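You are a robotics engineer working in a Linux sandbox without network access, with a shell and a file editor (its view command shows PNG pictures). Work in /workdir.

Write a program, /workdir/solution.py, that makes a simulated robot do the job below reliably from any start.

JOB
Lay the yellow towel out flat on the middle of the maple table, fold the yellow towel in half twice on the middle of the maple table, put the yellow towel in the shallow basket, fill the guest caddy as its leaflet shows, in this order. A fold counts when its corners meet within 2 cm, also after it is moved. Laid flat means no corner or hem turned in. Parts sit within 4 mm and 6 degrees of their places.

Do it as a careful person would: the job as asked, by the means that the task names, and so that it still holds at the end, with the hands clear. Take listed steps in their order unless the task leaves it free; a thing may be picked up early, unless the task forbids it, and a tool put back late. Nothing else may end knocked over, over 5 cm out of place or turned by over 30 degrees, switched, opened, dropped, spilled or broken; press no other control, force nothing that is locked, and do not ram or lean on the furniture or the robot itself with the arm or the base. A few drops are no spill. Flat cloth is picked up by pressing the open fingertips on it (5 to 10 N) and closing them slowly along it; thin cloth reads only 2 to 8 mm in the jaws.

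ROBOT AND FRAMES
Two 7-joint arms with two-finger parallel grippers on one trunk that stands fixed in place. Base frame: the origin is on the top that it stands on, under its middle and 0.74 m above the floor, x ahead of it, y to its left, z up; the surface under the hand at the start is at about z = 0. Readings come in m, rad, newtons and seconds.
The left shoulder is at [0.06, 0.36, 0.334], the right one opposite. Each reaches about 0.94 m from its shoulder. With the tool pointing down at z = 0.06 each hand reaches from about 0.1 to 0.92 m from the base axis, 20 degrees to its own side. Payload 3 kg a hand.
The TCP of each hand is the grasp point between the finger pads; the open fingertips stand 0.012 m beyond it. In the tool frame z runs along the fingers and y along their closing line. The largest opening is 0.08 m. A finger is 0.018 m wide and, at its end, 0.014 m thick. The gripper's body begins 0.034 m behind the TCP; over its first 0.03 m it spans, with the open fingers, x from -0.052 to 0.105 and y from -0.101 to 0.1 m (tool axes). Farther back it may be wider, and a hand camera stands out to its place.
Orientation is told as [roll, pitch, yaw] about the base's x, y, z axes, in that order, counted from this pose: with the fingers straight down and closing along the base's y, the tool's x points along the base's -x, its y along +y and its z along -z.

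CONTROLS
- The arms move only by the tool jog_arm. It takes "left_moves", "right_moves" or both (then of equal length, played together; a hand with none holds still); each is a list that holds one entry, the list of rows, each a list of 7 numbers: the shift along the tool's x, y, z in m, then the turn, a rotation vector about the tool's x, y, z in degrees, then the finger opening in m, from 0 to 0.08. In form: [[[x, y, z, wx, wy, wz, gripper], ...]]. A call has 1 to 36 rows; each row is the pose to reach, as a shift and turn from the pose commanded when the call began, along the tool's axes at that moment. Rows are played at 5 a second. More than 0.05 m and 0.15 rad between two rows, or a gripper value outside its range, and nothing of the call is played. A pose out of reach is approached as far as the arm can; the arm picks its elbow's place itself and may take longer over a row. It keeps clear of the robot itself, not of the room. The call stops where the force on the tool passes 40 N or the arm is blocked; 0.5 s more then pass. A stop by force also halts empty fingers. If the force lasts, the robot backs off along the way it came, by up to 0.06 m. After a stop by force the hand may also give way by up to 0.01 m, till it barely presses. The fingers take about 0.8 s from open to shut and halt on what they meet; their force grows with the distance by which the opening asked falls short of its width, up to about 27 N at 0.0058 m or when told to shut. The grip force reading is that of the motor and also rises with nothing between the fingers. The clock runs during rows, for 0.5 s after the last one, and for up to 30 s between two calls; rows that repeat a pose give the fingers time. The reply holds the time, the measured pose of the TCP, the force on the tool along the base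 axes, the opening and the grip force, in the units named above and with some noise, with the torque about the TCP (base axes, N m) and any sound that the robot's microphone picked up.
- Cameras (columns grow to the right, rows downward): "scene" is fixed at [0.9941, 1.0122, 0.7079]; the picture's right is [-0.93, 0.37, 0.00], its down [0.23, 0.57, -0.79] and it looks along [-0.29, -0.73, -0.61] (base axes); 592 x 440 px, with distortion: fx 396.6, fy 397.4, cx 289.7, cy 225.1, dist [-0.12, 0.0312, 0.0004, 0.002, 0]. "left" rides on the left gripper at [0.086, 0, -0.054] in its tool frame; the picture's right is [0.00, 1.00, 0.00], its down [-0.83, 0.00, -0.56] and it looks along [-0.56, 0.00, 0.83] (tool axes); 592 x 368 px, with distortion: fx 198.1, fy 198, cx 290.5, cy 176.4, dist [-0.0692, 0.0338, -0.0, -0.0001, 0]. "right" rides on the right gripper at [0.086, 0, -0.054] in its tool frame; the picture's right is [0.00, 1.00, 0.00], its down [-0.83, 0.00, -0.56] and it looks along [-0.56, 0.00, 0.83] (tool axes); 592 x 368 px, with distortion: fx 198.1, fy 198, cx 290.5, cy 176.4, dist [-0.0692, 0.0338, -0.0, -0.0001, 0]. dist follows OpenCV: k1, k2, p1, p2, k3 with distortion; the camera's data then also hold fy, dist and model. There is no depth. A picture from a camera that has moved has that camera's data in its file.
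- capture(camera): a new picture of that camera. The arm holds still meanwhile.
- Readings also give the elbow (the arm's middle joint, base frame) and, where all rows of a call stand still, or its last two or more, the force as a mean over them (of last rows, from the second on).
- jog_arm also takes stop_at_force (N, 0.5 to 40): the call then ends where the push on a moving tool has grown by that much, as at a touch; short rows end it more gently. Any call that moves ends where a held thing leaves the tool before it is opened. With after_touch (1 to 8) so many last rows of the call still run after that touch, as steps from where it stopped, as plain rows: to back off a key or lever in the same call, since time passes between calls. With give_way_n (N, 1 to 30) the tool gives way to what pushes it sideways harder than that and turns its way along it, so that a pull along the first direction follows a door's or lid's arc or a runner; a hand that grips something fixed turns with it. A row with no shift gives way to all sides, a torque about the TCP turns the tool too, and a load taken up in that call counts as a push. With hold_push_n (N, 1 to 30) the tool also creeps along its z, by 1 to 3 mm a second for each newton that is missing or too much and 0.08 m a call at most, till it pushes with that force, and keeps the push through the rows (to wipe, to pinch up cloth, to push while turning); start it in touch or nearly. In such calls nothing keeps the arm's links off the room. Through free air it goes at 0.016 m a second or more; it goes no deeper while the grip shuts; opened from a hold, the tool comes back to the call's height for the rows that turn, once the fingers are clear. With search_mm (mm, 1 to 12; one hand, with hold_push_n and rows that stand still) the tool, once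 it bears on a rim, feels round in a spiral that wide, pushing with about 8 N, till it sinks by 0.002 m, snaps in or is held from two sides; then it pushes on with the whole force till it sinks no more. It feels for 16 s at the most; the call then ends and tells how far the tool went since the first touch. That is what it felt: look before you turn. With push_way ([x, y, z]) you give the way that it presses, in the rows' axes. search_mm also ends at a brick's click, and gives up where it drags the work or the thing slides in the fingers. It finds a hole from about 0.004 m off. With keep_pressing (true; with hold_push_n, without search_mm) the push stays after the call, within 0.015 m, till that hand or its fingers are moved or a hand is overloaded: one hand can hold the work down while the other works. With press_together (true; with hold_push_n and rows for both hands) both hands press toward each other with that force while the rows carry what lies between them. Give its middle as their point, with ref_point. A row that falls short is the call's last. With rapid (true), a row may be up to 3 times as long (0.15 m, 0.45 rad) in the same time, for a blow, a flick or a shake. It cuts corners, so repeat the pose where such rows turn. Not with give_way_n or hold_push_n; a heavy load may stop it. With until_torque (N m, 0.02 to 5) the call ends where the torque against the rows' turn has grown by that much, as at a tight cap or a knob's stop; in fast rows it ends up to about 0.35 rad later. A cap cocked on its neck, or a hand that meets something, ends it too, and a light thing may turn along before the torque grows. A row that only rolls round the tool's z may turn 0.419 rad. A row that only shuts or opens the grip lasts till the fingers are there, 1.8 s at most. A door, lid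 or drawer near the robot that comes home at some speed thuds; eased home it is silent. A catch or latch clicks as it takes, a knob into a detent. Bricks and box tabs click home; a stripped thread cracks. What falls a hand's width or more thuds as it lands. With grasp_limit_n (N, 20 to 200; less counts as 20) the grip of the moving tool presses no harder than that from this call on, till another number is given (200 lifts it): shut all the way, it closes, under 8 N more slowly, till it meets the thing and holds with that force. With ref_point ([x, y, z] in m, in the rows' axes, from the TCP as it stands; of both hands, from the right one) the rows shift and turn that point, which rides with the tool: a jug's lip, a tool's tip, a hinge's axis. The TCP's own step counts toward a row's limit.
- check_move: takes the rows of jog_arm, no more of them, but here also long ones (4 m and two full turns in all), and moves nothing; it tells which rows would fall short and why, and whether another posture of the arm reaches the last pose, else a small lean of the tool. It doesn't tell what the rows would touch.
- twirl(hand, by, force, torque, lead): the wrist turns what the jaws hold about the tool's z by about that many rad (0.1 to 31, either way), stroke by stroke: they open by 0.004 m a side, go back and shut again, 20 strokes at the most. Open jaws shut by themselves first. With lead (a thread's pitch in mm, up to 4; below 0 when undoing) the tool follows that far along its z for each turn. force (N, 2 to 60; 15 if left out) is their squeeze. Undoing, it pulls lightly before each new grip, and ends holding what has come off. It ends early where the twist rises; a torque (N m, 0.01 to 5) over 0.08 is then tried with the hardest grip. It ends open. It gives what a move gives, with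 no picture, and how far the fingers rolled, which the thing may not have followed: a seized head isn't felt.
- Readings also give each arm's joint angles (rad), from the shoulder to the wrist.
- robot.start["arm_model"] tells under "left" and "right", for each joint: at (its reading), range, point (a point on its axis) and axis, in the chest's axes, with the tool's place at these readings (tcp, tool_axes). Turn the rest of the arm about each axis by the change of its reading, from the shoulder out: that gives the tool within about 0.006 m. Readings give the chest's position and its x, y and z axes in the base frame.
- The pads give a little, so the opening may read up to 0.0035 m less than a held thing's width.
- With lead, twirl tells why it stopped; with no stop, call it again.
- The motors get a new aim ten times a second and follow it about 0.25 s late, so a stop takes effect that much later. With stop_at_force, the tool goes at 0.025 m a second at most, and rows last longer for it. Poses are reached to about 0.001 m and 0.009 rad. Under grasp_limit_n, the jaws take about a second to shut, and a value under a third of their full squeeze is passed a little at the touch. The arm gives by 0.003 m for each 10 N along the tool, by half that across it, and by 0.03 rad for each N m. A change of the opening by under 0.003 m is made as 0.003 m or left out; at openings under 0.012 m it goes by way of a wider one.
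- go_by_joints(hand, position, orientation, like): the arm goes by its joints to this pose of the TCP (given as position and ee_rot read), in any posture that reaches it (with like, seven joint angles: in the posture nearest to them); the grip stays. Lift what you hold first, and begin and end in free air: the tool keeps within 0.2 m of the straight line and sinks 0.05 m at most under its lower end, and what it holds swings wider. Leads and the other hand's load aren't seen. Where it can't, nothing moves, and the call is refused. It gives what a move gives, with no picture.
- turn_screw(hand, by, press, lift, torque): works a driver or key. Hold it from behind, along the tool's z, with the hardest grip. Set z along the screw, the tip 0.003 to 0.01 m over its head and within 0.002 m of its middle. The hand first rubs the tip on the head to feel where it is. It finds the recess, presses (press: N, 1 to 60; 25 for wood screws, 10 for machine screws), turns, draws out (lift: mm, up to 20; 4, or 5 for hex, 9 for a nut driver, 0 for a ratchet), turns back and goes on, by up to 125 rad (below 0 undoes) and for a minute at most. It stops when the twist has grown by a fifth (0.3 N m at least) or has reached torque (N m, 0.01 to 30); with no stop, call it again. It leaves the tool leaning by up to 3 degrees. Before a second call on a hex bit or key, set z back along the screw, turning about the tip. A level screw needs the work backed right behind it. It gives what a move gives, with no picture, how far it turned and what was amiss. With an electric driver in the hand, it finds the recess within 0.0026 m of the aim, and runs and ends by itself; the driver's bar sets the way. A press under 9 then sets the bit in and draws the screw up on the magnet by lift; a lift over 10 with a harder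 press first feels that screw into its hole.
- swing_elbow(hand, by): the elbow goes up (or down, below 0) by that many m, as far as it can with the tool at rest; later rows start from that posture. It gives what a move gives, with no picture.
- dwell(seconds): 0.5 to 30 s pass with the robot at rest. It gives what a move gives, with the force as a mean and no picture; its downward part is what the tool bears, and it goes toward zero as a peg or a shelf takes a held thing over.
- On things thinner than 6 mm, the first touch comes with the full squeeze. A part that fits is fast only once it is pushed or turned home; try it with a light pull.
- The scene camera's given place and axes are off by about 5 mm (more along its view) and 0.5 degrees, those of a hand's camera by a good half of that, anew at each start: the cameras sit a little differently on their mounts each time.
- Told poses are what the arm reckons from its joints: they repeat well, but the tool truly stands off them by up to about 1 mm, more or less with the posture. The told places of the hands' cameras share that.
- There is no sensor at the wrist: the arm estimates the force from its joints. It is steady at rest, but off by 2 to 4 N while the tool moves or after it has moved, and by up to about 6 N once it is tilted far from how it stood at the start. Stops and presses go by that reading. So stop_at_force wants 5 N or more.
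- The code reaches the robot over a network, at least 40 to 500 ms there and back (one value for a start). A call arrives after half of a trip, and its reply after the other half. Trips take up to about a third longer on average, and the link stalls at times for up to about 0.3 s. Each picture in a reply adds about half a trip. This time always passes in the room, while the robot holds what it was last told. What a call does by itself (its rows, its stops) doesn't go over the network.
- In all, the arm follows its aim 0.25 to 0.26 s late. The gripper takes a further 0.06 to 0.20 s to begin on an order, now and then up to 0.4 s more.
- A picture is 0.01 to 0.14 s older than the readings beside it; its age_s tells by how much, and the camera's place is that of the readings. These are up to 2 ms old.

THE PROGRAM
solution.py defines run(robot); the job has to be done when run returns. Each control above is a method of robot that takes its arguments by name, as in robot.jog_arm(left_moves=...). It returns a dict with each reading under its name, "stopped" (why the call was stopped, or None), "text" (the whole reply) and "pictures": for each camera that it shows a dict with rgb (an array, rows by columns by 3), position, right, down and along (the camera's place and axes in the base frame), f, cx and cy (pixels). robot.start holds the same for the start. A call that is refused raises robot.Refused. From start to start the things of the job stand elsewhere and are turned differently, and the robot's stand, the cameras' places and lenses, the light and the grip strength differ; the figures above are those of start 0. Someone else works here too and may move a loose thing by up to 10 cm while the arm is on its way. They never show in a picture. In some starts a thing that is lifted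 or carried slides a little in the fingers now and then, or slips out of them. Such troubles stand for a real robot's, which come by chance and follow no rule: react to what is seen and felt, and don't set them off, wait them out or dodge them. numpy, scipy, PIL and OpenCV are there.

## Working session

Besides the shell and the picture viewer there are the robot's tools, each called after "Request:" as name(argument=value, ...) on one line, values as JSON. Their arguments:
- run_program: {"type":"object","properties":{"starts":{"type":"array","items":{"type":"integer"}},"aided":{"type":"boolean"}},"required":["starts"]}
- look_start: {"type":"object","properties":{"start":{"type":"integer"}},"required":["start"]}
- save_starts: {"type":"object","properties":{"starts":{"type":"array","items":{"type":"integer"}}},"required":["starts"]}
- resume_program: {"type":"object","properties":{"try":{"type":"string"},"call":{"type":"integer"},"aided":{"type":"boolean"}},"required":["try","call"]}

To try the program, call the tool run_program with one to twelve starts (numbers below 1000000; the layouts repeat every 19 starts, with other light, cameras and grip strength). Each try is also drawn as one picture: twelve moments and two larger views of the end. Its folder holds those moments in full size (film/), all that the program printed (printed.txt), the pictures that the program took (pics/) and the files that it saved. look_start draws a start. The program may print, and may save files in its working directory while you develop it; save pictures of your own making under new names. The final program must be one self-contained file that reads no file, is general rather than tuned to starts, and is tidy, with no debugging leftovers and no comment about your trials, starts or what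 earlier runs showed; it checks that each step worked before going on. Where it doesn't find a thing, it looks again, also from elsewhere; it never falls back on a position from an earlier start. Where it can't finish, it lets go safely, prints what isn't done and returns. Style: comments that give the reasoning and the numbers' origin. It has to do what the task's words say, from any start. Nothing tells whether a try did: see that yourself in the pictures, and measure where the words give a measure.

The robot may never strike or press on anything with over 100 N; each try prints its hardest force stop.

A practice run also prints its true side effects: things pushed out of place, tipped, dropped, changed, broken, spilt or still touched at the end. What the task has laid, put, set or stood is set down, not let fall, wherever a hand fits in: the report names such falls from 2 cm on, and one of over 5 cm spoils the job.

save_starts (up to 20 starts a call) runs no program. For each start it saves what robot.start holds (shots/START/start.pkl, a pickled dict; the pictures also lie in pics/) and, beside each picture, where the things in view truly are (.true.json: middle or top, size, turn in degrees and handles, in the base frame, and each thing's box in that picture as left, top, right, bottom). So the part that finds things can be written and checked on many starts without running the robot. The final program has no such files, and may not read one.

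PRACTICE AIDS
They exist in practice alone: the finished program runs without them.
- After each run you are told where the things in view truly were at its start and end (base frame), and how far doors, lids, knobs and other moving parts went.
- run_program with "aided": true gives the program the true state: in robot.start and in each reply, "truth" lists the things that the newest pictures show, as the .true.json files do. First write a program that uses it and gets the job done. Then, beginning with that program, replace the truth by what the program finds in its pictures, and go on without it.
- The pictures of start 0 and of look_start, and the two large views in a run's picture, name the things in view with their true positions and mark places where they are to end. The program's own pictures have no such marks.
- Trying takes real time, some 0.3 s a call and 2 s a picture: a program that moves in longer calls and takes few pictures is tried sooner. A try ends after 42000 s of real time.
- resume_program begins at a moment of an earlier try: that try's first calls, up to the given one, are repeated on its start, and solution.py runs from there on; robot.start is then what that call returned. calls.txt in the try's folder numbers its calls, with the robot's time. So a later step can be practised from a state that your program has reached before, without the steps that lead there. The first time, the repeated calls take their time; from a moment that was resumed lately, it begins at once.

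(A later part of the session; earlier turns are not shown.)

Request:
run_program(starts=[2012,2013,2014,2015,2016,2017,2018,2022,2024,2025,2027,2030])

```text
start 2012: the program ran to its end; ended at 1156 s after 500 calls; force stops 0; side effects: towel basket was pushed out of place; fingertip towel is still touched; picture: runs/079_start2012/film.png
truly, at the start (base frame, m): yellow towel middle [0.536, 0.177, 0.024], its own corners [[0.521, 0.118, 0.003], [0.449, 0.24, 0.003], [0.503, 0.226, 0.052], [0.592, 0.084, 0.003]], 27% lying open; middle of the maple table top [0.46, 0.18, 0.0], turned 90.0 degrees; towel basket top [0.504, 0.428, 0.008], turned 61.0 degrees; bamboo guest caddy middle [0.637, -0.166, 0.008], turned 92.0 degrees; mini shampoo middle [0.422, -0.095, 0.043], turned 88.0 degrees; mini lotion middle [0.417, -0.251, 0.043], turned 88.0 degrees; mini body wash middle [0.421, -0.145, 0.043], turned 88.0 degrees; votive candle middle [0.419, -0.198, 0.025], turned 88.0 degrees; round guest dish middle [0.492, -0.111, 0.015], turned 88.0 degrees; guest cup middle [0.487, -0.241, 0.039], turned 88.0 degrees; round guest soap middle [0.491, -0.178, 0.015], turned 88.0 degrees; shallow basket middle [0.504, 0.428, 0.023], turned 61.0 degrees; gray toiletry tray middle [0.457, -0.174, 0.007], turned 88.0 degrees
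truly, at the end (base frame, m): yellow towel middle [0.595, 0.196, 0.01], its own corners [[0.463, 0.321, 0.01], [0.516, 0.003, 0.018], [0.645, 0.017, 0.034], [0.65, 0.388, 0.014]], 53% lying open; middle of the maple table top [0.46, 0.18, 0.0], turned 90.0 degrees; towel basket top [0.281, 0.505, 0.008], turned 0.0 degrees; bamboo guest caddy middle [0.637, -0.166, 0.008], turned 92.0 degrees; mini shampoo middle [0.422, -0.095, 0.043], turned 88.0 degrees; mini lotion middle [0.417, -0.251, 0.043], turned 88.0 degrees; mini body wash middle [0.421, -0.145, 0.043], turned 88.0 degrees; votive candle middle [0.419, -0.198, 0.025], turned 88.0 degrees; round guest dish middle [0.492, -0.111, 0.015], turned 88.0 degrees; guest cup middle [0.487, -0.241, 0.039], turned 88.0 degrees; round guest soap middle [0.491, -0.178, 0.015], turned 88.0 degrees; gray toiletry tray middle [0.457, -0.174, 0.007], turned 88.0 degrees; guest caddy leaflet middle [0.226, -0.044, 0.133], turned 82.0 degrees; red t-shirt middle [0.347, -0.461, 0.036], its own corners (two of the hem, then the upper outer ends) [[0.426, -0.457, 0.005], [0.354, -0.465, 0.005], [0.298, -0.363, 0.005], [0.402, -0.538, 0.005]], the middle of its top edge [0.263, -0.438, 0.009], 20% lying open; small wash tub middle [0.35, -0.452, 0.023], turned 90.0 degrees
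Trouble: the towel's corners no longer meet.
Trouble: the towel's corners no longer meet.
Trouble: the towel's corners no longer meet.
Trouble: no corner of the towel was caught.
Trouble: a pinch came up empty.
Trouble: the towel slid out of the fingers.
Trouble: stopped in row 3 (left hand): the held thing left the tool; the commanded pose is now the measured one.
TIME UP

start 2013: the program ran to its end; ended at 776 s after 363 calls; force stops 0; side effects: none; picture: runs/079_start2013/film.png
truly, at the start (base frame, m): yellow towel middle [0.537, 0.179, 0.022], its own corners [[0.521, 0.118, 0.003], [0.447, 0.237, 0.004], [0.51, 0.242, 0.041], [0.593, 0.085, 0.003]], 29% lying open; middle of the maple table top [0.46, 0.18, 0.0], turned 90.0 degrees; towel basket top [0.511, 0.521, 0.008], turned 78.0 degrees; bamboo guest caddy middle [0.628, -0.178, 0.008], turned -102.0 degrees; mini shampoo middle [0.408, -0.092, 0.043], turned 90.0 degrees; mini lotion middle [0.408, -0.248, 0.043], turned 90.0 degrees; mini body wash middle [0.408, -0.142, 0.043], turned 90.0 degrees; votive candle middle [0.408, -0.195, 0.025], turned 90.0 degrees; round guest dish middle [0.478, -0.106, 0.015], turned 90.0 degrees; guest cup middle [0.478, -0.236, 0.039], turned 90.0 degrees; round guest soap middle [0.48, -0.173, 0.015], turned 90.0 degrees; gray toiletry tray middle [0.445, -0.17, 0.007], turned 90.0 degrees; guest caddy leaflet middle [0.194, -0.04, 0.133], turned 89.0 degrees; shallow basket middle [0.511, 0.521, 0.023], turned 78.0 degrees; red t-shirt middle [0.347, -0.461, 0.036], its own corners (two of the hem, then the upper outer ends) [[0.426, -0.457, 0.005], [0.354, -0.465, 0.005], [0.298, -0.363, 0.005], [0.402, -0.538, 0.005]], the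 middle of its top edge [0.263, -0.438, 0.009], 20% lying open; small wash tub middle [0.35, -0.452, 0.023], turned 90.0 degrees
truly, at the end (base frame, m): yellow towel middle [0.507, 0.51, 0.02], its own corners [[0.6, 0.443, 0.011], [0.591, 0.426, 0.011], [0.592, 0.424, 0.017], [0.603, 0.439, 0.027]], 27% lying open; middle of the maple table top [0.46, 0.18, 0.0], turned 90.0 degrees; towel basket top [0.507, 0.52, 0.008], turned 80.0 degrees; bamboo guest caddy middle [0.625, -0.182, 0.008], turned -101.0 degrees; mini shampoo middle [0.673, -0.113, 0.044], turned 87.0 degrees; mini lotion middle [0.655, -0.204, 0.044], turned 90.0 degrees; mini body wash middle [0.664, -0.158, 0.044], turned 78.0 degrees; votive candle middle [0.643, -0.255, 0.026], turned 21.0 degrees; round guest dish middle [0.61, -0.13, 0.016], turned 50.0 degrees; guest cup middle [0.591, -0.212, 0.04], turned 90.0 degrees; round guest soap middle [0.61, -0.129, 0.03], turned 100.0 degrees; red t-shirt middle [0.347, -0.461, 0.036], its own corners (two of the hem, then the upper outer ends) [[0.426, -0.457, 0.005], [0.354, -0.465, 0.005], [0.298, -0.363, 0.005], [0.402, -0.538, 0.005]], the middle of its top edge [0.263, -0.438, 0.009], 20% lying open; shallow basket middle [0.507, 0.52, 0.023], turned 80.0 degrees; small wash tub middle [0.35, -0.452, 0.023], turned 90.0 degrees; small towel tub middle [0.356, 0.807, 0.023], turned 93.0 degrees
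Trouble: the shampoo did not go down into its seat.
Done: the towel lies folded in the basket and the caddy is filled.

start 2014: the program ran to its end; ended at 617 s after 324 calls; force stops 0; side effects: none; picture: runs/079_start2014/film.png
truly, at the start (base frame, m): yellow towel middle [0.537, 0.179, 0.022], its own corners [[0.521, 0.118, 0.003], [0.447, 0.237, 0.004], [0.51, 0.242, 0.041], [0.593, 0.085, 0.003]], 29% lying open; middle of the maple table top [0.46, 0.18, 0.0], turned 90.0 degrees; towel basket top [0.507, 0.483, 0.008], turned 110.0 degrees; bamboo guest caddy middle [0.648, -0.106, 0.008], turned -94.0 degrees; mini shampoo middle [0.406, -0.099, 0.043], turned 91.0 degrees; mini lotion middle [0.408, -0.255, 0.043], turned 91.0 degrees; mini body wash middle [0.406, -0.149, 0.043], turned 91.0 degrees; votive candle middle [0.407, -0.202, 0.025], turned 91.0 degrees; round guest dish middle [0.476, -0.112, 0.015], turned 91.0 degrees; guest cup middle [0.478, -0.242, 0.039], turned 91.0 degrees; round guest soap middle [0.479, -0.179, 0.015], turned 91.0 degrees; gray toiletry tray middle [0.444, -0.177, 0.007], turned 91.0 degrees; guest caddy leaflet middle [0.193, -0.07, 0.133], turned 99.0 degrees; shallow basket middle [0.507, 0.483, 0.023], turned 110.0 degrees
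truly, at the end (base frame, m): yellow towel middle [0.505, 0.471, 0.02], its own corners [[0.62, 0.456, 0.011], [0.62, 0.447, 0.015], [0.624, 0.448, 0.02], [0.624, 0.465, 0.03]], 27% lying open; middle of the maple table top [0.46, 0.18, 0.0], turned 90.0 degrees; towel basket top [0.503, 0.481, 0.008], turned 112.0 degrees; bamboo guest caddy middle [0.646, -0.109, 0.008], turned -93.0 degrees; mini shampoo middle [0.684, -0.035, 0.044], turned 91.0 degrees; mini lotion middle [0.678, -0.126, 0.044], turned 91.0 degrees; mini body wash middle [0.681, -0.081, 0.044], turned 91.0 degrees; votive candle middle [0.675, -0.18, 0.026], turned 61.0 degrees; round guest dish middle [0.624, -0.059, 0.016], turned 60.0 degrees; guest cup middle [0.616, -0.143, 0.04], turned 90.0 degrees; round guest soap middle [0.624, -0.059, 0.03], turned 111.0 degrees; red t-shirt middle [0.347, -0.461, 0.036], its own corners (two of the hem, then the upper outer ends) [[0.426, -0.457, 0.005], [0.354, -0.465, 0.005], [0.298, -0.363, 0.005], [0.402, -0.538, 0.005]], the middle of its top edge [0.263, -0.438, 0.009], 20% lying open; shallow basket middle [0.503, 0.481, 0.023], turned 112.0 degrees; small wash tub middle [0.35, -0.452, 0.023], turned 90.0 degrees; small towel tub middle [0.312, 0.792, 0.023], turned 102.0 degrees
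Done: the towel lies folded in the basket and the caddy is filled.

start 2015: the program ran to its end; ended at 683 s after 351 calls; force stops 0; side effects: none; picture: runs/079_start2015/film.png
truly, at the start (base frame, m): yellow towel middle [0.537, 0.279, 0.022], its own corners [[0.521, 0.218, 0.003], [0.447, 0.337, 0.004], [0.51, 0.342, 0.041], [0.593, 0.185, 0.003]], 29% lying open; middle of the maple table top [0.46, 0.28, 0.0], turned 90.0 degrees; towel basket top [0.512, 0.521, 0.008], turned 81.0 degrees; bamboo guest caddy middle [0.651, 0.011, 0.008], turned 82.0 degrees; mini shampoo middle [0.433, -0.015, 0.043], turned 78.0 degrees; mini lotion middle [0.401, -0.168, 0.043], turned 78.0 degrees; mini body wash middle [0.423, -0.064, 0.043], turned 78.0 degrees; votive candle middle [0.412, -0.116, 0.025], turned 78.0 degrees; round guest dish middle [0.498, -0.043, 0.015], turned 78.0 degrees; guest cup middle [0.472, -0.17, 0.039], turned 78.0 degrees; round guest soap middle [0.487, -0.109, 0.015], turned 78.0 degrees; shallow basket middle [0.512, 0.521, 0.023], turned 81.0 degrees; gray toiletry tray middle [0.453, -0.099, 0.007], turned 78.0 degrees; red t-shirt middle [0.347, -0.361, 0.036], its own corners (two of the hem, then the upper outer ends) [[0.426, -0.357, 0.005], [0.354, -0.365, 0.005], [0.298, -0.263, 0.005], [0.402, -0.438, 0.005]], the middle of its top edge [0.263, -0.338, 0.009], 20% lying open
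truly, at the end (base frame, m): yellow towel middle [0.505, 0.533, 0.022], its own corners [[0.426, 0.62, 0.011], [0.43, 0.622, 0.016], [0.427, 0.622, 0.021], [0.418, 0.612, 0.031]], 26% lying open; middle of the maple table top [0.46, 0.28, 0.0], turned 90.0 degrees; towel basket top [0.503, 0.523, 0.008], turned 75.0 degrees; bamboo guest caddy middle [0.652, 0.004, 0.008], turned 83.0 degrees; mini shampoo middle [0.611, -0.067, 0.044], turned 79.0 degrees; mini lotion middle [0.622, 0.025, 0.044], turned 78.0 degrees; mini body wash middle [0.616, -0.021, 0.044], turned 79.0 degrees; votive candle middle [0.629, 0.077, 0.026], turned 128.0 degrees; round guest dish middle [0.673, -0.046, 0.016], turned 98.0 degrees; guest cup middle [0.684, 0.037, 0.04], turned 79.0 degrees; round guest soap middle [0.674, -0.047, 0.03], turned 48.0 degrees; shallow basket middle [0.503, 0.523, 0.023], turned 75.0 degrees; red t-shirt middle [0.347, -0.361, 0.036], its own corners (two of the hem, then the upper outer ends) [[0.426, -0.357, 0.005], [0.354, -0.365, 0.005], [0.298, -0.263, 0.005], [0.402, -0.438, 0.005]], the middle of its top edge [0.263, -0.338, 0.009], 20% lying open; small wash tub middle [0.35, -0.352, 0.023], turned 90.0 degrees
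Done: the towel lies folded in the basket and the caddy is filled.

start 2016: the program ran to its end; ended at 795 s after 434 calls; force stops 0; side effects: none; picture: runs/079_start2016/film.png
truly, at the start (base frame, m): yellow towel middle [0.537, 0.279, 0.022], its own corners [[0.521, 0.218, 0.003], [0.447, 0.337, 0.004], [0.51, 0.342, 0.041], [0.593, 0.185, 0.003]], 29% lying open; middle of the maple table top [0.46, 0.28, 0.0], turned 90.0 degrees; towel basket top [0.494, 0.623, 0.008], turned 108.0 degrees; bamboo guest caddy middle [0.632, -0.13, 0.008], turned -99.0 degrees; mini shampoo middle [0.415, 0.006, 0.043], turned 90.0 degrees; mini lotion middle [0.415, -0.15, 0.043], turned 90.0 degrees; mini body wash middle [0.415, -0.044, 0.043], turned 90.0 degrees; votive candle middle [0.415, -0.097, 0.025], turned 90.0 degrees; round guest dish middle [0.485, -0.008, 0.015], turned 90.0 degrees; guest cup middle [0.485, -0.138, 0.039], turned 90.0 degrees; round guest soap middle [0.487, -0.075, 0.015], turned 90.0 degrees; gray toiletry tray middle [0.452, -0.072, 0.007], turned 90.0 degrees; shallow basket middle [0.494, 0.623, 0.023], turned 108.0 degrees; guest caddy leaflet middle [0.216, 0.035, 0.133], turned 98.0 degrees
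truly, at the end (base frame, m): yellow towel middle [0.486, 0.628, 0.022], its own corners [[0.373, 0.666, 0.022], [0.369, 0.649, 0.031], [0.376, 0.658, 0.011], [0.377, 0.663, 0.016]], 25% lying open; middle of the maple table top [0.46, 0.28, 0.0], turned 90.0 degrees; towel basket top [0.484, 0.613, 0.008], turned 104.0 degrees; bamboo guest caddy middle [0.629, -0.133, 0.008], turned -99.0 degrees; mini shampoo middle [0.674, -0.062, 0.044], turned 89.0 degrees; mini lotion middle [0.66, -0.153, 0.044], turned 90.0 degrees; mini body wash middle [0.667, -0.108, 0.044], turned 80.0 degrees; votive candle middle [0.65, -0.205, 0.026], turned 50.0 degrees; round guest dish middle [0.612, -0.08, 0.016], turned 49.0 degrees; guest cup middle [0.596, -0.163, 0.04], turned 89.0 degrees; round guest soap middle [0.613, -0.081, 0.03], turned 99.0 degrees; shallow basket middle [0.484, 0.613, 0.023], turned 104.0 degrees; red t-shirt middle [0.347, -0.361, 0.036], its own corners (two of the hem, then the upper outer ends) [[0.426, -0.357, 0.005], [0.354, -0.365, 0.005], [0.298, -0.263, 0.005], [0.402, -0.438, 0.005]], the middle of its top edge [0.263, -0.338, 0.009], 20% lying open; small wash tub middle [0.35, -0.352, 0.023], turned 90.0 degrees
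Trouble: stopped in row 3 (left hand): the held thing left the tool; the commanded pose is now the measured one.
Trouble: stopped in row 3 (left hand): the held thing left the tool; the commanded pose is now the measured one.
Trouble: stopped in row 3 (left hand): the held thing left the tool; the commanded pose is now the measured one.
Done: the towel lies folded in the basket and the caddy is filled.

start 2017: the program ran to its end; ended at 1084 s after 488 calls; force stops 0; side effects: none; picture: runs/079_start2017/film.png
truly, at the start (base frame, m): yellow towel middle [0.537, 0.179, 0.022], its own corners [[0.521, 0.118, 0.003], [0.447, 0.237, 0.004], [0.51, 0.242, 0.041], [0.593, 0.085, 0.003]], 29% lying open; middle of the maple table top [0.46, 0.18, 0.0], turned 90.0 degrees; towel basket top [0.534, 0.545, 0.008], turned 103.0 degrees; bamboo guest caddy middle [0.636, -0.131, 0.008], turned -83.0 degrees; mini shampoo middle [0.419, -0.094, 0.043], turned 93.0 degrees; mini lotion middle [0.427, -0.25, 0.043], turned 93.0 degrees; mini body wash middle [0.422, -0.144, 0.043], turned 93.0 degrees; votive candle middle [0.425, -0.197, 0.025], turned 93.0 degrees; round guest dish middle [0.49, -0.105, 0.015], turned 93.0 degrees; guest cup middle [0.497, -0.235, 0.039], turned 93.0 degrees; round guest soap middle [0.495, -0.172, 0.015], turned 93.0 degrees; gray toiletry tray middle [0.46, -0.17, 0.007], turned 93.0 degrees; shallow basket middle [0.534, 0.545, 0.023], turned 103.0 degrees; red t-shirt middle [0.347, -0.461, 0.036], its own corners (two of the hem, then the upper outer ends) [[0.426, -0.457, 0.005], [0.354, -0.465, 0.005], [0.298, -0.363, 0.005], [0.402, -0.538, 0.005]], the middle of its top edge [0.263, -0.438,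 0.009], 20% lying open; small wash tub middle [0.35, -0.452, 0.023], turned 90.0 degrees; guest caddy leaflet middle [0.198, -0.076, 0.133], turned 98.0 degrees
truly, at the end (base frame, m): yellow towel middle [0.525, 0.542, 0.019], its own corners [[0.631, 0.497, 0.016], [0.633, 0.505, 0.011], [0.637, 0.506, 0.028], [0.63, 0.497, 0.021]], 27% lying open; middle of the maple table top [0.46, 0.18, 0.0], turned 90.0 degrees; towel basket top [0.525, 0.545, 0.008], turned 104.0 degrees; bamboo guest caddy middle [0.633, -0.129, 0.008], turned -82.0 degrees; mini shampoo middle [0.655, -0.048, 0.044], turned 94.0 degrees; mini lotion middle [0.669, -0.139, 0.044], turned 93.0 degrees; mini body wash middle [0.662, -0.093, 0.044], turned 91.0 degrees; votive candle middle [0.675, -0.192, 0.026], turned 23.0 degrees; round guest dish middle [0.602, -0.085, 0.016], turned 72.0 degrees; guest cup middle [0.611, -0.168, 0.04], turned 93.0 degrees; round guest soap middle [0.604, -0.085, 0.03], turned 119.0 degrees; red t-shirt middle [0.347, -0.461, 0.036], its own corners (two of the hem, then the upper outer ends) [[0.426, -0.457, 0.005], [0.354, -0.465, 0.005], [0.298, -0.363, 0.005], [0.402, -0.538, 0.005]], the middle of its top edge [0.263, -0.438, 0.009], 20% lying open; shallow basket middle [0.525, 0.545, 0.023], turned 104.0 degrees; small wash tub middle [0.35, -0.452, 0.023], turned 90.0 degrees; small towel tub middle [0.35, 0.814, 0.023], turned 90.0 degrees
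Trouble: stopped in row 4 (right hand): the held thing left the tool; the commanded pose is now the measured one.
Done: the towel lies folded in the basket and the caddy is filled.

start 2018: the program ran to its end; ended at 1152 s after 516 calls; force stops 0; side effects: none; picture: runs/079_start2018/film.png
truly, at the start (base frame, m): yellow towel middle [0.537, 0.229, 0.022], its own corners [[0.521, 0.168, 0.003], [0.447, 0.287, 0.004], [0.51, 0.292, 0.041], [0.593, 0.135, 0.003]], 29% lying open; middle of the maple table top [0.46, 0.23, 0.0], turned 90.0 degrees; towel basket top [0.522, 0.573, 0.008], turned 80.0 degrees; bamboo guest caddy middle [0.633, -0.095, 0.008], turned 95.0 degrees; mini shampoo middle [0.404, -0.067, 0.043], turned 96.0 degrees; mini lotion middle [0.421, -0.222, 0.043], turned 96.0 degrees; mini body wash middle [0.41, -0.117, 0.043], turned 96.0 degrees; votive candle middle [0.415, -0.169, 0.025], turned 96.0 degrees; round guest dish middle [0.475, -0.073, 0.015], turned 96.0 degrees; guest cup middle [0.49, -0.202, 0.039], turned 96.0 degrees; round guest soap middle [0.485, -0.14, 0.015], turned 96.0 degrees; gray toiletry tray middle [0.45, -0.14, 0.007], turned 96.0 degrees; red t-shirt middle [0.347, -0.411, 0.036], its own corners (two of the hem, then the upper outer ends) [[0.426, -0.407, 0.005], [0.354, -0.415, 0.005], [0.298, -0.313, 0.005], [0.402, -0.488, 0.005]], the middle of its top edge [0.263, -0.388, 0.009], 20% lying open; shallow basket middle [0.522, 0.573, 0.023], turned 80.0 degrees; guest caddy leaflet middle [0.217, -0.022, 0.133], turned 92.0 degrees; small wash tub middle [0.35, -0.402, 0.023], turned 90.0 degrees
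truly, at the end (base frame, m): yellow towel middle [0.515, 0.574, 0.019], its own corners [[0.434, 0.657, 0.03], [0.445, 0.669, 0.02], [0.444, 0.669, 0.014], [0.44, 0.657, 0.011]], 27% lying open; middle of the maple table top [0.46, 0.23, 0.0], turned 90.0 degrees; towel basket top [0.508, 0.57, 0.008], turned 76.0 degrees; bamboo guest caddy middle [0.629, -0.098, 0.008], turned 95.0 degrees; mini shampoo middle [0.603, -0.175, 0.044], turned 96.0 degrees; mini lotion middle [0.596, -0.084, 0.044], turned 96.0 degrees; mini body wash middle [0.6, -0.129, 0.044], turned 96.0 degrees; votive candle middle [0.592, -0.031, 0.026], turned 96.0 degrees; round guest dish middle [0.66, -0.143, 0.016], turned -14.0 degrees; guest cup middle [0.655, -0.059, 0.04], turned 97.0 degrees; round guest soap middle [0.66, -0.143, 0.03], turned 66.0 degrees; gray toiletry tray middle [0.45, -0.14, 0.007], turned 96.0 degrees; shallow basket middle [0.508, 0.57, 0.023], turned 76.0 degrees; guest caddy leaflet middle [0.217, -0.022, 0.133], turned 92.0 degrees
Trouble: a layer of the towel was left behind.
Trouble: the towel's corners do not meet.
Trouble: the towel's corners do not meet.
Trouble: the towel's corners do not meet.
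Trouble: a pinch came up empty.
Trouble: a pinch came up empty.
TIME UP

start 2022: the program ran to its end; ended at 758 s after 387 calls; force stops 0; side effects: none; picture: runs/079_start2022/film.png
truly, at the start (base frame, m): yellow towel middle [0.537, 0.179, 0.022], its own corners [[0.521, 0.118, 0.003], [0.447, 0.237, 0.004], [0.508, 0.241, 0.041], [0.594, 0.086, 0.003]], 29% lying open; middle of the maple table top [0.46, 0.18, 0.0], turned 90.0 degrees; towel basket top [0.499, 0.412, 0.008], turned 100.0 degrees; bamboo guest caddy middle [0.655, -0.199, 0.008], turned -104.0 degrees; mini shampoo middle [0.421, -0.107, 0.043], turned 82.0 degrees; mini lotion middle [0.4, -0.261, 0.043], turned 82.0 degrees; mini body wash middle [0.414, -0.156, 0.043], turned 82.0 degrees; votive candle middle [0.407, -0.209, 0.025], turned 82.0 degrees; round guest dish middle [0.488, -0.13, 0.015], turned 82.0 degrees; guest cup middle [0.471, -0.259, 0.039], turned 82.0 degrees; round guest soap middle [0.481, -0.196, 0.015], turned 82.0 degrees; shallow basket middle [0.499, 0.412, 0.023], turned 100.0 degrees; gray toiletry tray middle [0.447, -0.189, 0.007], turned 82.0 degrees; red t-shirt middle [0.347, -0.461, 0.036], its own corners (two of the hem, then the upper outer ends) [[0.426, -0.457, 0.005], [0.354, -0.465, 0.005], [0.298, -0.363, 0.005], [0.402, -0.538, 0.005]], the middle of its top edge [0.263, -0.438, 0.009], 20% lying open; small wash tub middle [0.35, -0.452, 0.023], turned 90.0 degrees; guest caddy leaflet middle [0.211, -0.046, 0.133], turned 97.0 degrees
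truly, at the end (base frame, m): yellow towel middle [0.497, 0.405, 0.021], its own corners [[0.61, 0.369, 0.027], [0.604, 0.353, 0.022], [0.605, 0.354, 0.016], [0.603, 0.364, 0.011]], 26% lying open; middle of the maple table top [0.46, 0.18, 0.0], turned 90.0 degrees; towel basket top [0.498, 0.411, 0.008], turned 102.0 degrees; bamboo guest caddy middle [0.65, -0.198, 0.008], turned -104.0 degrees; mini shampoo middle [0.701, -0.131, 0.044], turned 83.0 degrees; mini lotion middle [0.679, -0.222, 0.044], turned 83.0 degrees; mini body wash middle [0.69, -0.176, 0.044], turned 82.0 degrees; votive candle middle [0.665, -0.273, 0.026], turned 3.0 degrees; round guest dish middle [0.637, -0.144, 0.016], turned 52.0 degrees; guest cup middle [0.614, -0.226, 0.04], turned 83.0 degrees; round guest soap middle [0.638, -0.144, 0.03], turned 103.0 degrees; red t-shirt middle [0.347, -0.461, 0.036], its own corners (two of the hem, then the upper outer ends) [[0.426, -0.457, 0.005], [0.354, -0.465, 0.005], [0.298, -0.363, 0.005], [0.402, -0.538, 0.005]], the middle of its top edge [0.263, -0.438, 0.009], 20% lying open; small wash tub middle [0.35, -0.452, 0.023], turned 90.0 degrees; shallow basket middle [0.498, 0.411, 0.023], turned 102.0 degrees; small towel tub middle [0.336, 0.762, 0.023], turned 65.0 degrees
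Trouble: stopped in row 3 (left hand): the held thing left the tool; the commanded pose is now the measured one.
Trouble: a pinch came up empty.
Done: the towel lies folded in the basket and the caddy is filled.

start 2024: the program ran to its end; ended at 838 s after 459 calls; force stops 0; side effects: none; picture: runs/079_start2024/film.png
truly, at the start (base frame, m): yellow towel middle [0.537, 0.279, 0.022], its own corners [[0.521, 0.218, 0.003], [0.447, 0.337, 0.004], [0.51, 0.342, 0.041], [0.593, 0.185, 0.003]], 29% lying open; middle of the maple table top [0.46, 0.28, 0.0], turned 90.0 degrees; towel basket top [0.548, 0.574, 0.008], turned 87.0 degrees; bamboo guest caddy middle [0.648, -0.005, 0.008], turned -79.0 degrees; mini shampoo middle [0.437, -0.004, 0.043], turned 78.0 degrees; mini lotion middle [0.406, -0.156, 0.043], turned 78.0 degrees; mini body wash middle [0.427, -0.053, 0.043], turned 78.0 degrees; votive candle middle [0.417, -0.105, 0.025], turned 78.0 degrees; round guest dish middle [0.503, -0.031, 0.015], turned 78.0 degrees; guest cup middle [0.477, -0.159, 0.039], turned 78.0 degrees; round guest soap middle [0.492, -0.097, 0.015], turned 78.0 degrees; gray toiletry tray middle [0.458, -0.087, 0.007], turned 78.0 degrees; shallow basket middle [0.548, 0.574, 0.023], turned 87.0 degrees; guest caddy leaflet middle [0.226, 0.007, 0.133], turned 93.0 degrees
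truly, at the end (base frame, m): yellow towel middle [0.544, 0.562, 0.021], its own corners [[0.643, 0.509, 0.011], [0.635, 0.489, 0.011], [0.636, 0.487, 0.017], [0.648, 0.504, 0.03]], 27% lying open; middle of the maple table top [0.46, 0.28, 0.0], turned 90.0 degrees; towel basket top [0.545, 0.573, 0.008], turned 89.0 degrees; bamboo guest caddy middle [0.65, -0.011, 0.008], turned -78.0 degrees; mini shampoo middle [0.667, 0.071, 0.044], turned 68.0 degrees; mini lotion middle [0.686, -0.02, 0.044], turned 89.0 degrees; mini body wash middle [0.677, 0.026, 0.044], turned 79.0 degrees; votive candle middle [0.695, -0.072, 0.026], turned 30.0 degrees; round guest dish middle [0.616, 0.031, 0.016], turned 59.0 degrees; guest cup middle [0.63, -0.051, 0.04], turned 79.0 degrees; round guest soap middle [0.616, 0.03, 0.03], turned 119.0 degrees; red t-shirt middle [0.347, -0.361, 0.036], its own corners (two of the hem, then the upper outer ends) [[0.426, -0.357, 0.005], [0.354, -0.365, 0.005], [0.298, -0.263, 0.005], [0.402, -0.438, 0.005]], the middle of its top edge [0.263, -0.338, 0.009], 20% lying open; shallow basket middle [0.545, 0.573, 0.023], turned 89.0 degrees; small wash tub middle [0.35, -0.352, 0.023], turned 90.0 degrees
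Trouble: stopped in row 3 (left hand): the held thing left the tool; the commanded pose is now the measured one.
Done: the towel lies folded in the basket and the caddy is filled.

start 2025: the program ran to its end; ended at 1151 s after 517 calls; force stops 0; side effects: towel basket was pushed out of place; fingertip towel is still touched; picture: runs/079_start2025/film.png
truly, at the start (base frame, m): yellow towel middle [0.537, 0.279, 0.022], its own corners [[0.521, 0.218, 0.003], [0.447, 0.337, 0.004], [0.51, 0.342, 0.041], [0.593, 0.185, 0.003]], 29% lying open; middle of the maple table top [0.46, 0.28, 0.0], turned 90.0 degrees; towel basket top [0.489, 0.637, 0.008], turned 93.0 degrees; bamboo guest caddy middle [0.644, -0.125, 0.008], turned 87.0 degrees; mini shampoo middle [0.403, -0.013, 0.043], turned 95.0 degrees; mini lotion middle [0.418, -0.168, 0.043], turned 95.0 degrees; mini body wash middle [0.408, -0.062, 0.043], turned 95.0 degrees; votive candle middle [0.413, -0.115, 0.025], turned 95.0 degrees; round guest dish middle [0.474, -0.02, 0.015], turned 95.0 degrees; guest cup middle [0.486, -0.149, 0.039], turned 95.0 degrees; round guest soap middle [0.482, -0.086, 0.015], turned 95.0 degrees; gray toiletry tray middle [0.447, -0.087, 0.007], turned 95.0 degrees; guest caddy leaflet middle [0.215, 0.01, 0.133], turned 98.0 degrees
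truly, at the end (base frame, m): yellow towel middle [0.525, 0.292, 0.197], its own corners [[0.49, 0.457, 0.289], [0.495, 0.11, 0.293], [0.537, 0.085, 0.083], [0.526, 0.497, 0.069]], 21% lying open; middle of the maple table top [0.46, 0.28, 0.0], turned 90.0 degrees; towel basket top [0.223, 0.598, 0.008], turned 2.0 degrees; bamboo guest caddy middle [0.644, -0.125, 0.008], turned 87.0 degrees; mini shampoo middle [0.403, -0.013, 0.043], turned 95.0 degrees; mini lotion middle [0.418, -0.168, 0.043], turned 95.0 degrees; mini body wash middle [0.408, -0.062, 0.043], turned 95.0 degrees; votive candle middle [0.413, -0.115, 0.025], turned 95.0 degrees; round guest dish middle [0.474, -0.02, 0.015], turned 95.0 degrees; guest cup middle [0.486, -0.149, 0.039], turned 95.0 degrees; round guest soap middle [0.482, -0.086, 0.015], turned 95.0 degrees; guest caddy leaflet middle [0.215, 0.01, 0.133], turned 98.0 degrees; gray toiletry tray middle [0.447, -0.087, 0.007], turned 95.0 degrees; shallow basket middle [0.223, 0.598, 0.023], turned 2.0 degrees
Trouble: a layer of the towel was left behind.
Trouble: the towel's corners no longer meet.
Trouble: the towel's corners no longer meet.
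Trouble: the towel's corners no longer meet.
Trouble: a pinch came up empty.
Trouble: a pinch came up empty.
Trouble: no tip of the towel is within reach.
Trouble: no tip of the towel is within reach.
Trouble: no tip of the towel is within reach.
Trouble: no tip of the towel is within reach.
Trouble: no tip of the towel is within reach.
Trouble: a pinch came up empty.
TIME UP

start 2027: the program ran to its end; ended at 1153 s after 473 calls; force stops 0; side effects: none; picture: runs/079_start2027/film.png
truly, at the start (base frame, m): yellow towel middle [0.537, 0.179, 0.022], its own corners [[0.521, 0.118, 0.003], [0.447, 0.237, 0.004], [0.51, 0.242, 0.041], [0.593, 0.085, 0.003]], 29% lying open; middle of the maple table top [0.46, 0.18, 0.0], turned 90.0 degrees; towel basket top [0.546, 0.413, 0.008], turned 87.0 degrees; bamboo guest caddy middle [0.634, -0.148, 0.008], turned 111.0 degrees; mini shampoo middle [0.408, -0.092, 0.043], turned 90.0 degrees; mini lotion middle [0.408, -0.248, 0.043], turned 90.0 degrees; mini body wash middle [0.408, -0.142, 0.043], turned 90.0 degrees; votive candle middle [0.408, -0.195, 0.025], turned 90.0 degrees; round guest dish middle [0.478, -0.106, 0.015], turned 90.0 degrees; guest cup middle [0.478, -0.236, 0.039], turned 90.0 degrees; round guest soap middle [0.48, -0.173, 0.015], turned 90.0 degrees; gray toiletry tray middle [0.445, -0.17, 0.007], turned 90.0 degrees; shallow basket middle [0.546, 0.413, 0.023], turned 87.0 degrees; red t-shirt middle [0.347, -0.461, 0.036], its own corners (two of the hem, then the upper outer ends) [[0.426, -0.457, 0.005], [0.354, -0.465, 0.005], [0.298, -0.363, 0.005], [0.402, -0.538, 0.005]], the middle of its top edge [0.263, -0.438, 0.009], 20% lying open; guest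 caddy leaflet middle [0.202, -0.05, 0.133], turned 89.0 degrees; small wash tub middle [0.35, -0.452, 0.023], turned 90.0 degrees
truly, at the end (base frame, m): yellow towel middle [0.546, 0.401, 0.02], its own corners [[0.638, 0.325, 0.022], [0.647, 0.341, 0.03], [0.636, 0.327, 0.011], [0.632, 0.326, 0.016]], 27% lying open; middle of the maple table top [0.46, 0.18, 0.0], turned 90.0 degrees; towel basket top [0.542, 0.411, 0.008], turned 89.0 degrees; bamboo guest caddy middle [0.634, -0.148, 0.008], turned 111.0 degrees; mini shampoo middle [0.408, -0.092, 0.043], turned 90.0 degrees; mini lotion middle [0.408, -0.248, 0.043], turned 90.0 degrees; mini body wash middle [0.408, -0.142, 0.043], turned 90.0 degrees; votive candle middle [0.408, -0.195, 0.025], turned 90.0 degrees; round guest dish middle [0.478, -0.106, 0.015], turned 90.0 degrees; guest cup middle [0.478, -0.236, 0.039], turned 90.0 degrees; round guest soap middle [0.48, -0.173, 0.015], turned 90.0 degrees; shallow basket middle [0.542, 0.411, 0.023], turned 89.0 degrees; gray toiletry tray middle [0.445, -0.17, 0.007], turned 90.0 degrees; red t-shirt middle [0.347, -0.461, 0.036], its own corners (two of the hem, then the upper outer ends) [[0.426, -0.457, 0.005], [0.354, -0.465, 0.005], [0.298, -0.363, 0.005], [0.402, -0.538, 0.005]], the middle of its top edge [0.263, -0.438, 0.009], 20% lying open; small wash tub middle [0.35, -0.452, 0.023], turned 90.0 degrees; guest caddy leaflet middle [0.202, -0.05, 0.133], turned 89.0 degrees
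Trouble: a pinch came up empty.
Trouble: the towel's corners do not meet.
Trouble: the towel's corners do not meet.
Trouble: the towel's corners do not meet.
Trouble: the towel's corners do not meet.
Trouble: a layer of the towel was left behind.
Trouble: the towel's corners do not meet.
Trouble: the towel's corners do not meet.
Trouble: the towel's corners do not meet.
TIME UP

start 2030: the program ran to its end; ended at 1151 s after 488 calls; force stops 0; side effects: gc dish is still touched; picture: runs/079_start2030/film.png
truly, at the start (base frame, m): yellow towel middle [0.537, 0.279, 0.022], its own corners [[0.521, 0.218, 0.003], [0.447, 0.337, 0.004], [0.51, 0.342, 0.041], [0.593, 0.185, 0.003]], 29% lying open; middle of the maple table top [0.46, 0.28, 0.0], turned 90.0 degrees; towel basket top [0.525, 0.553, 0.008], turned 65.0 degrees; bamboo guest caddy middle [0.637, -0.123, 0.008], turned -179.0 degrees; mini shampoo middle [0.408, 0.008, 0.043], turned 90.0 degrees; mini lotion middle [0.408, -0.148, 0.043], turned 90.0 degrees; mini body wash middle [0.408, -0.042, 0.043], turned 90.0 degrees; votive candle middle [0.408, -0.095, 0.025], turned 90.0 degrees; round guest dish middle [0.478, -0.006, 0.015], turned 90.0 degrees; guest cup middle [0.478, -0.136, 0.039], turned 90.0 degrees; round guest soap middle [0.48, -0.073, 0.015], turned 90.0 degrees; gray toiletry tray middle [0.445, -0.07, 0.007], turned 90.0 degrees; shallow basket middle [0.525, 0.553, 0.023], turned 65.0 degrees; guest caddy leaflet middle [0.205, 0.037, 0.133], turned 93.0 degrees; red t-shirt middle [0.347, -0.361, 0.036], its own corners (two of the hem, then the upper outer ends) [[0.426, -0.357, 0.005], [0.354, -0.365, 0.005], [0.298, -0.263, 0.005], [0.402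, -0.438, 0.005]], the middle of its top edge [0.263, -0.338, 0.009], 20% lying open
truly, at the end (base frame, m): yellow towel middle [0.519, 0.54, 0.021], its own corners [[0.589, 0.449, 0.031], [0.58, 0.437, 0.021], [0.583, 0.438, 0.016], [0.585, 0.444, 0.011]], 27% lying open; middle of the maple table top [0.46, 0.28, 0.0], turned 90.0 degrees; towel basket top [0.526, 0.55, 0.008], turned 67.0 degrees; bamboo guest caddy middle [0.635, -0.126, 0.008], turned -179.0 degrees; mini shampoo middle [0.713, -0.156, 0.044], turned 91.0 degrees; mini lotion middle [0.621, -0.159, 0.044], turned 70.0 degrees; mini body wash middle [0.667, -0.157, 0.044], turned 101.0 degrees; votive candle middle [0.568, -0.159, 0.026], turned 88.0 degrees; round guest dish middle [0.477, -0.007, 0.111], turned 90.0 degrees; guest cup middle [0.478, -0.136, 0.039], turned 90.0 degrees; round guest soap middle [0.48, -0.073, 0.015], turned 90.0 degrees; gray toiletry tray middle [0.445, -0.07, 0.007], turned 90.0 degrees; guest caddy leaflet middle [0.205, 0.037, 0.133], turned 93.0 degrees; shallow basket middle [0.526, 0.55, 0.023], turned 67.0 degrees; small wash tub middle [0.35, -0.352, 0.023], turned 90.0 degrees; red t-shirt middle [0.347, -0.361, 0.036], its own corners (two of the hem, then the upper outer ends) [[0.426, -0.357, 0.005], [0.354, -0.365, 0.005], [0.298, -0.263, 0.005], [0.402, -0.438, 0.005]], the middle of its top edge [0.263, -0.338, 0.009], 20% lying open
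Trouble: the towel's corners do not meet.
Trouble: the towel's corners do not meet.
Trouble: the towel's corners do not meet.
Trouble: the towel's corners do not meet.
TIME UP
```

```bash
cd /workdir; cp -r src dev/src_079; for r in runs/079_start*; do echo "== $r"; grep -E "^check|^smooth|^ *pinched|lifted|laid|END" $r/log.txt | grep -A40 "^check 1" | grep -E "^check|^smooth|lifted|laid" | cut -c1-100; done
```

```text
== runs/079_start2012
check 1 [8.3,10.9] 9.167 [0.593,0.201] 89.45 ledge False
  lifted 0.0057 0.0042
  laid 0.0039 0.0042
check 2 [1.1,3.1] 5.504 [0.62,0.184] 89.21 ledge 1
  lifted 0.0086 0.0078
  laid 0.0073 0.007
check 4 [-0.0,3.2] 10.14 [0.646,0.147] 93.09 ledge 9
check 4 [0.111,-0.059] 10.71 [0.646,0.147] 93.16 ledge 9
smooth [3.3,2.0] 38.08 [-3.1,8.1] ledge 16
smooth [3.7,1.3] 37.04 [-0.4,5.0] ledge 15
== runs/079_start2013
check 1 [1.8,6.4] 10.95 [0.557,0.2] 89.96 ledge False
  lifted 0.0059 0.0059
  laid 0.0056 0.0056
check 2 [-2.0,2.3] 5.763 [0.62,0.178] 90.1 ledge 1
  lifted 0.0089 0.0086
  laid 0.0083 0.0076
check 4 [0.6,6.1] 10.65 [0.645,0.143] 91.2 ledge 8
check 4 [-0.172,0.681] 10.45 [0.645,0.143] 91.19 ledge 8
smooth [5.5,2.1] 11.2 [-1.5,-6.0] ledge 16
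== runs/079_start2014
check 1 [3.4,7.5] 9.544 [0.589,0.24] 90.37 ledge False
  lifted 0.0059 0.0059
  laid 0.0037 0.0056
check 2 [0.7,2.6] 4.754 [0.62,0.177] 90.18 ledge 0
  lifted 0.0081 0.0089
  laid 0.0074 0.0081
check 4 [-0.2,4.4] 9.992 [0.64,0.143] 91.04 ledge 8
check 4 [-0.335,-0.096] 10.21 [0.64,0.143] 91.28 ledge 8
smooth [6.1,-3.7] 9.315 [4.3,-6.4] ledge 15
== runs/079_start2015
check 1 [4.2,10.3] 10.61 [0.593,0.296] 90.18 ledge False
  lifted 0.0043 0.006
  laid 0.0041 0.0058
check 2 [-0.7,3.9] 5.884 [0.624,0.272] 89.81 ledge 1
  lifted 0.0088 0.0084
  laid 0.0079 0.0074
check 4 [0.6,3.7] 8.746 [0.647,0.237] 91.3 ledge 5
check 4 [-0.201,0.247] 8.222 [0.647,0.237] 91.46 ledge 5
smooth [5.1,-4.4] 11.54 [3.4,7.8] ledge 16
== runs/079_start2016
check 1 [-1.3,6.0] 9.605 [0.586,0.305] 90.21 ledge False
  lifted 0.0063 0.0059
  laid 0.0061 0.0055
check 2 [1.0,5.1] 5.119 [0.621,0.279] 89.55 ledge 1
  lifted 0.0095 0.0087
  laid 0.008 0.008
check 4 [0.1,5.7] 11.92 [0.643,0.243] 91.95 ledge 11
check 4 [-0.231,0.237] 12.25 [0.643,0.243] 92.25 ledge 11
smooth [6.5,-20.7] 13.11 [-0.1,25.4] ledge 18
smooth [6.1,-16.6] 13.68 [0.2,22.5] ledge 18
smooth [4.2,-12.8] 11.51 [1.2,21.6] ledge 17
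== runs/079_start2017
check 1 [4.7,9.1] 10.43 [0.591,0.22] 89.82 ledge False
  lifted 0.0041 0.0043
  laid 0.0041 0.0041
check 2 [0.1,4.7] 5.325 [0.618,0.181] 88.22 ledge 1
  lifted 0.0091 0.0079
  laid 0.0079 0.0074
check 4 [-3.7,1.2] 7.625 [0.644,0.148] 89.17 ledge 3
check 4 [-0.06,0.316] 7.92 [0.644,0.148] 89.52 ledge 4
smooth [5.0,1.8] 12.41 [1.575,-0.54] ledge 3
== runs/079_start2018
check 1 [7.4,12.9] 11.39 [0.596,0.256] 89.93 ledge False
  lifted 0.0053 0.0039
  laid 0.0053 0.0039
check 2 [-1.0,5.1] 5.698 [0.623,0.221] 89.37 ledge 1
check 2 [-5.5,3.0] 4.943 [0.625,0.22] 89.5 ledge 1
  lifted 0.0085 0.009
  laid 0.0078 0.0087
check 4 [4.1,11.0] 16.96 [0.64,0.182] 87.02 ledge 16
check 4 [3.8,11.0] 16.45 [0.64,0.182] 87.05 ledge 14
check 1 [7.2,10.7] 8.978 [0.589,0.261] 90.77 ledge False
  lifted 0.0057 0.0053
  laid 0.0039 0.0051
check 2 [0.8,4.8] 5.335 [0.622,0.223] 89.55 ledge 1
  lifted 0.0087 0.008
  laid 0.0076 0.0076
check 4 [-1.6,2.9] 7.821 [0.646,0.185] 88.87 ledge 3
check 4 [0.317,-0.225] 7.543 [0.647,0.185] 88.89 ledge 3
smooth [3.4,2.9] 10.89 [11.8,8.4] ledge 15
== runs/079_start2022
check 1 [-2.0,2.8] 11.62 [0.584,0.191] 89.68 ledge False
  lifted 0.004 0.004
  laid 0.0037 0.004
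check 2 [1.5,4.5] 6.845 [0.617,0.172] 89.07 ledge 1
  lifted 0.0081 0.0077
  laid 0.0073 0.0068
check 4 [-1.6,2.9] 9.853 [0.648,0.138] 90.58 ledge 3
check 4 [-0.376,0.532] 9.751 [0.648,0.138] 90.82 ledge 3
smooth [5.8,0.2] 14.05 [-2.3,-3.5] ledge 14
== runs/079_start2024
check 1 [-1.0,6.1] 9.732 [0.59,0.298] 90.31 ledge False
  lifted 0.0043 0.0043
  laid 0.0043 0.0043
check 2 [1.7,5.3] 4.757 [0.621,0.279] 90.09 ledge 1
  lifted 0.009 0.0086
  laid 0.0079 0.0076
check 4 [-0.1,5.7] 11.5 [0.646,0.243] 91.93 ledge 12
check 4 [0.269,0.358] 11.75 [0.646,0.243] 92 ledge 12
smooth [3.8,-3.4] 16.04 [0.9,-9.5] ledge 17
== runs/079_start2025
check 1 [3.2,11.7] 11.91 [0.596,0.286] 90.07 ledge False
  lifted 0.0038 0.0053
  laid 0.0038 0.0051
check 2 [-1.9,5.8] 4.741 [0.621,0.271] 90.99 ledge 0
check 2 [-7.0,1.3] 6.632 [0.623,0.271] 90.42 ledge 0
  lifted 0.0091 0.0074
  laid 0.0082 0.007
check 4 [2.9,5.4] 10.14 [0.642,0.233] 88.81 ledge 17
check 4 [-0.205,-0.307] 10.16 [0.643,0.233] 88.58 ledge 18
smooth [3.1,-3.4] 10.87 [7.3,13.1] ledge 22
smooth [3.2,-3.5] 10.83 [8.0,13.4] ledge 22
== runs/079_start2027
check 1 [2.7,9.1] 14.7 [0.592,0.222] 89.59 ledge False
  lifted 0.006 0.006
  laid 0.0058 0.0041
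check 2 [1.9,2.6] 13.21 [0.627,0.192] 90.92 ledge 11
check 2 [1.8,2.7] 13.66 [0.627,0.192] 90.99 ledge 10
check 2 [1.7,2.6] 13.21 [0.627,0.192] 90.92 ledge 11
check 1 [4.2,4.5] 15.68 [0.591,0.218] 89.09 ledge False
  lifted 0.0041 0.0043
  laid 0.0041 0.0039
check 2 [6.2,5.6] 7.815 [0.627,0.18] 90.23 ledge 1
check 2 [0.831,0.41] 7.637 [0.628,0.183] 89.78 ledge 1
  lifted 0.0087 0.0091
  laid 0.0081 0.0083
check 4 [1.1,9.4] 15.8 [0.647,0.15] 90.05 ledge 18
check 4 [1.1,9.7] 15.43 [0.647,0.149] 90.01 ledge 17
check 1 [2.9,12.1] 12.28 [0.596,0.215] 89.62 ledge False
  lifted 0.0042 0.0054
  laid 0.004 0.0053
check 2 [-1.9,6.2] 5.93 [0.626,0.19] 90.23 ledge 1
  lifted 0.0087 0.0079
  laid 0.0079 0.0073
check 4 [-1.0,4.3] 11.46 [0.652,0.154] 91.24 ledge 9
check 4 [-0.002,0.256] 11.24 [0.652,0.153] 91.59 ledge 9
== runs/079_start2030
check 1 [6.3,4.4] 7.691 [0.569,0.312] 89.95 ledge False
  lifted 0.0044 0.0042
  laid 0.0042 0.004
check 2 [4.1,-0.6] 14.17 [0.621,0.273] 90.62 ledge 12
check 2 [4.2,-0.7] 14.19 [0.621,0.273] 90.63 ledge 13
check 2 [4.1,-0.8] 13.85 [0.621,0.273] 90.56 ledge 12
check 1 [0.3,6.9] 9.771 [0.59,0.305] 90.44 ledge False
  lifted 0.0042 0.0055
  laid 0.004 0.0055
check 2 [-0.7,3.8] 5.099 [0.62,0.276] 88.54 ledge 1
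  lifted 0.0084 0.0084
  laid 0.0078 0.0076
check 4 [-4.2,5.3] 8.101 [0.646,0.242] 88.41 ledge 5
check 4 [-0.377,0.259] 8.562 [0.646,0.243] 88.63 ledge 5
smooth [7.6,-2.6] 10.97 [-5.4,-6.5] ledge 17
```

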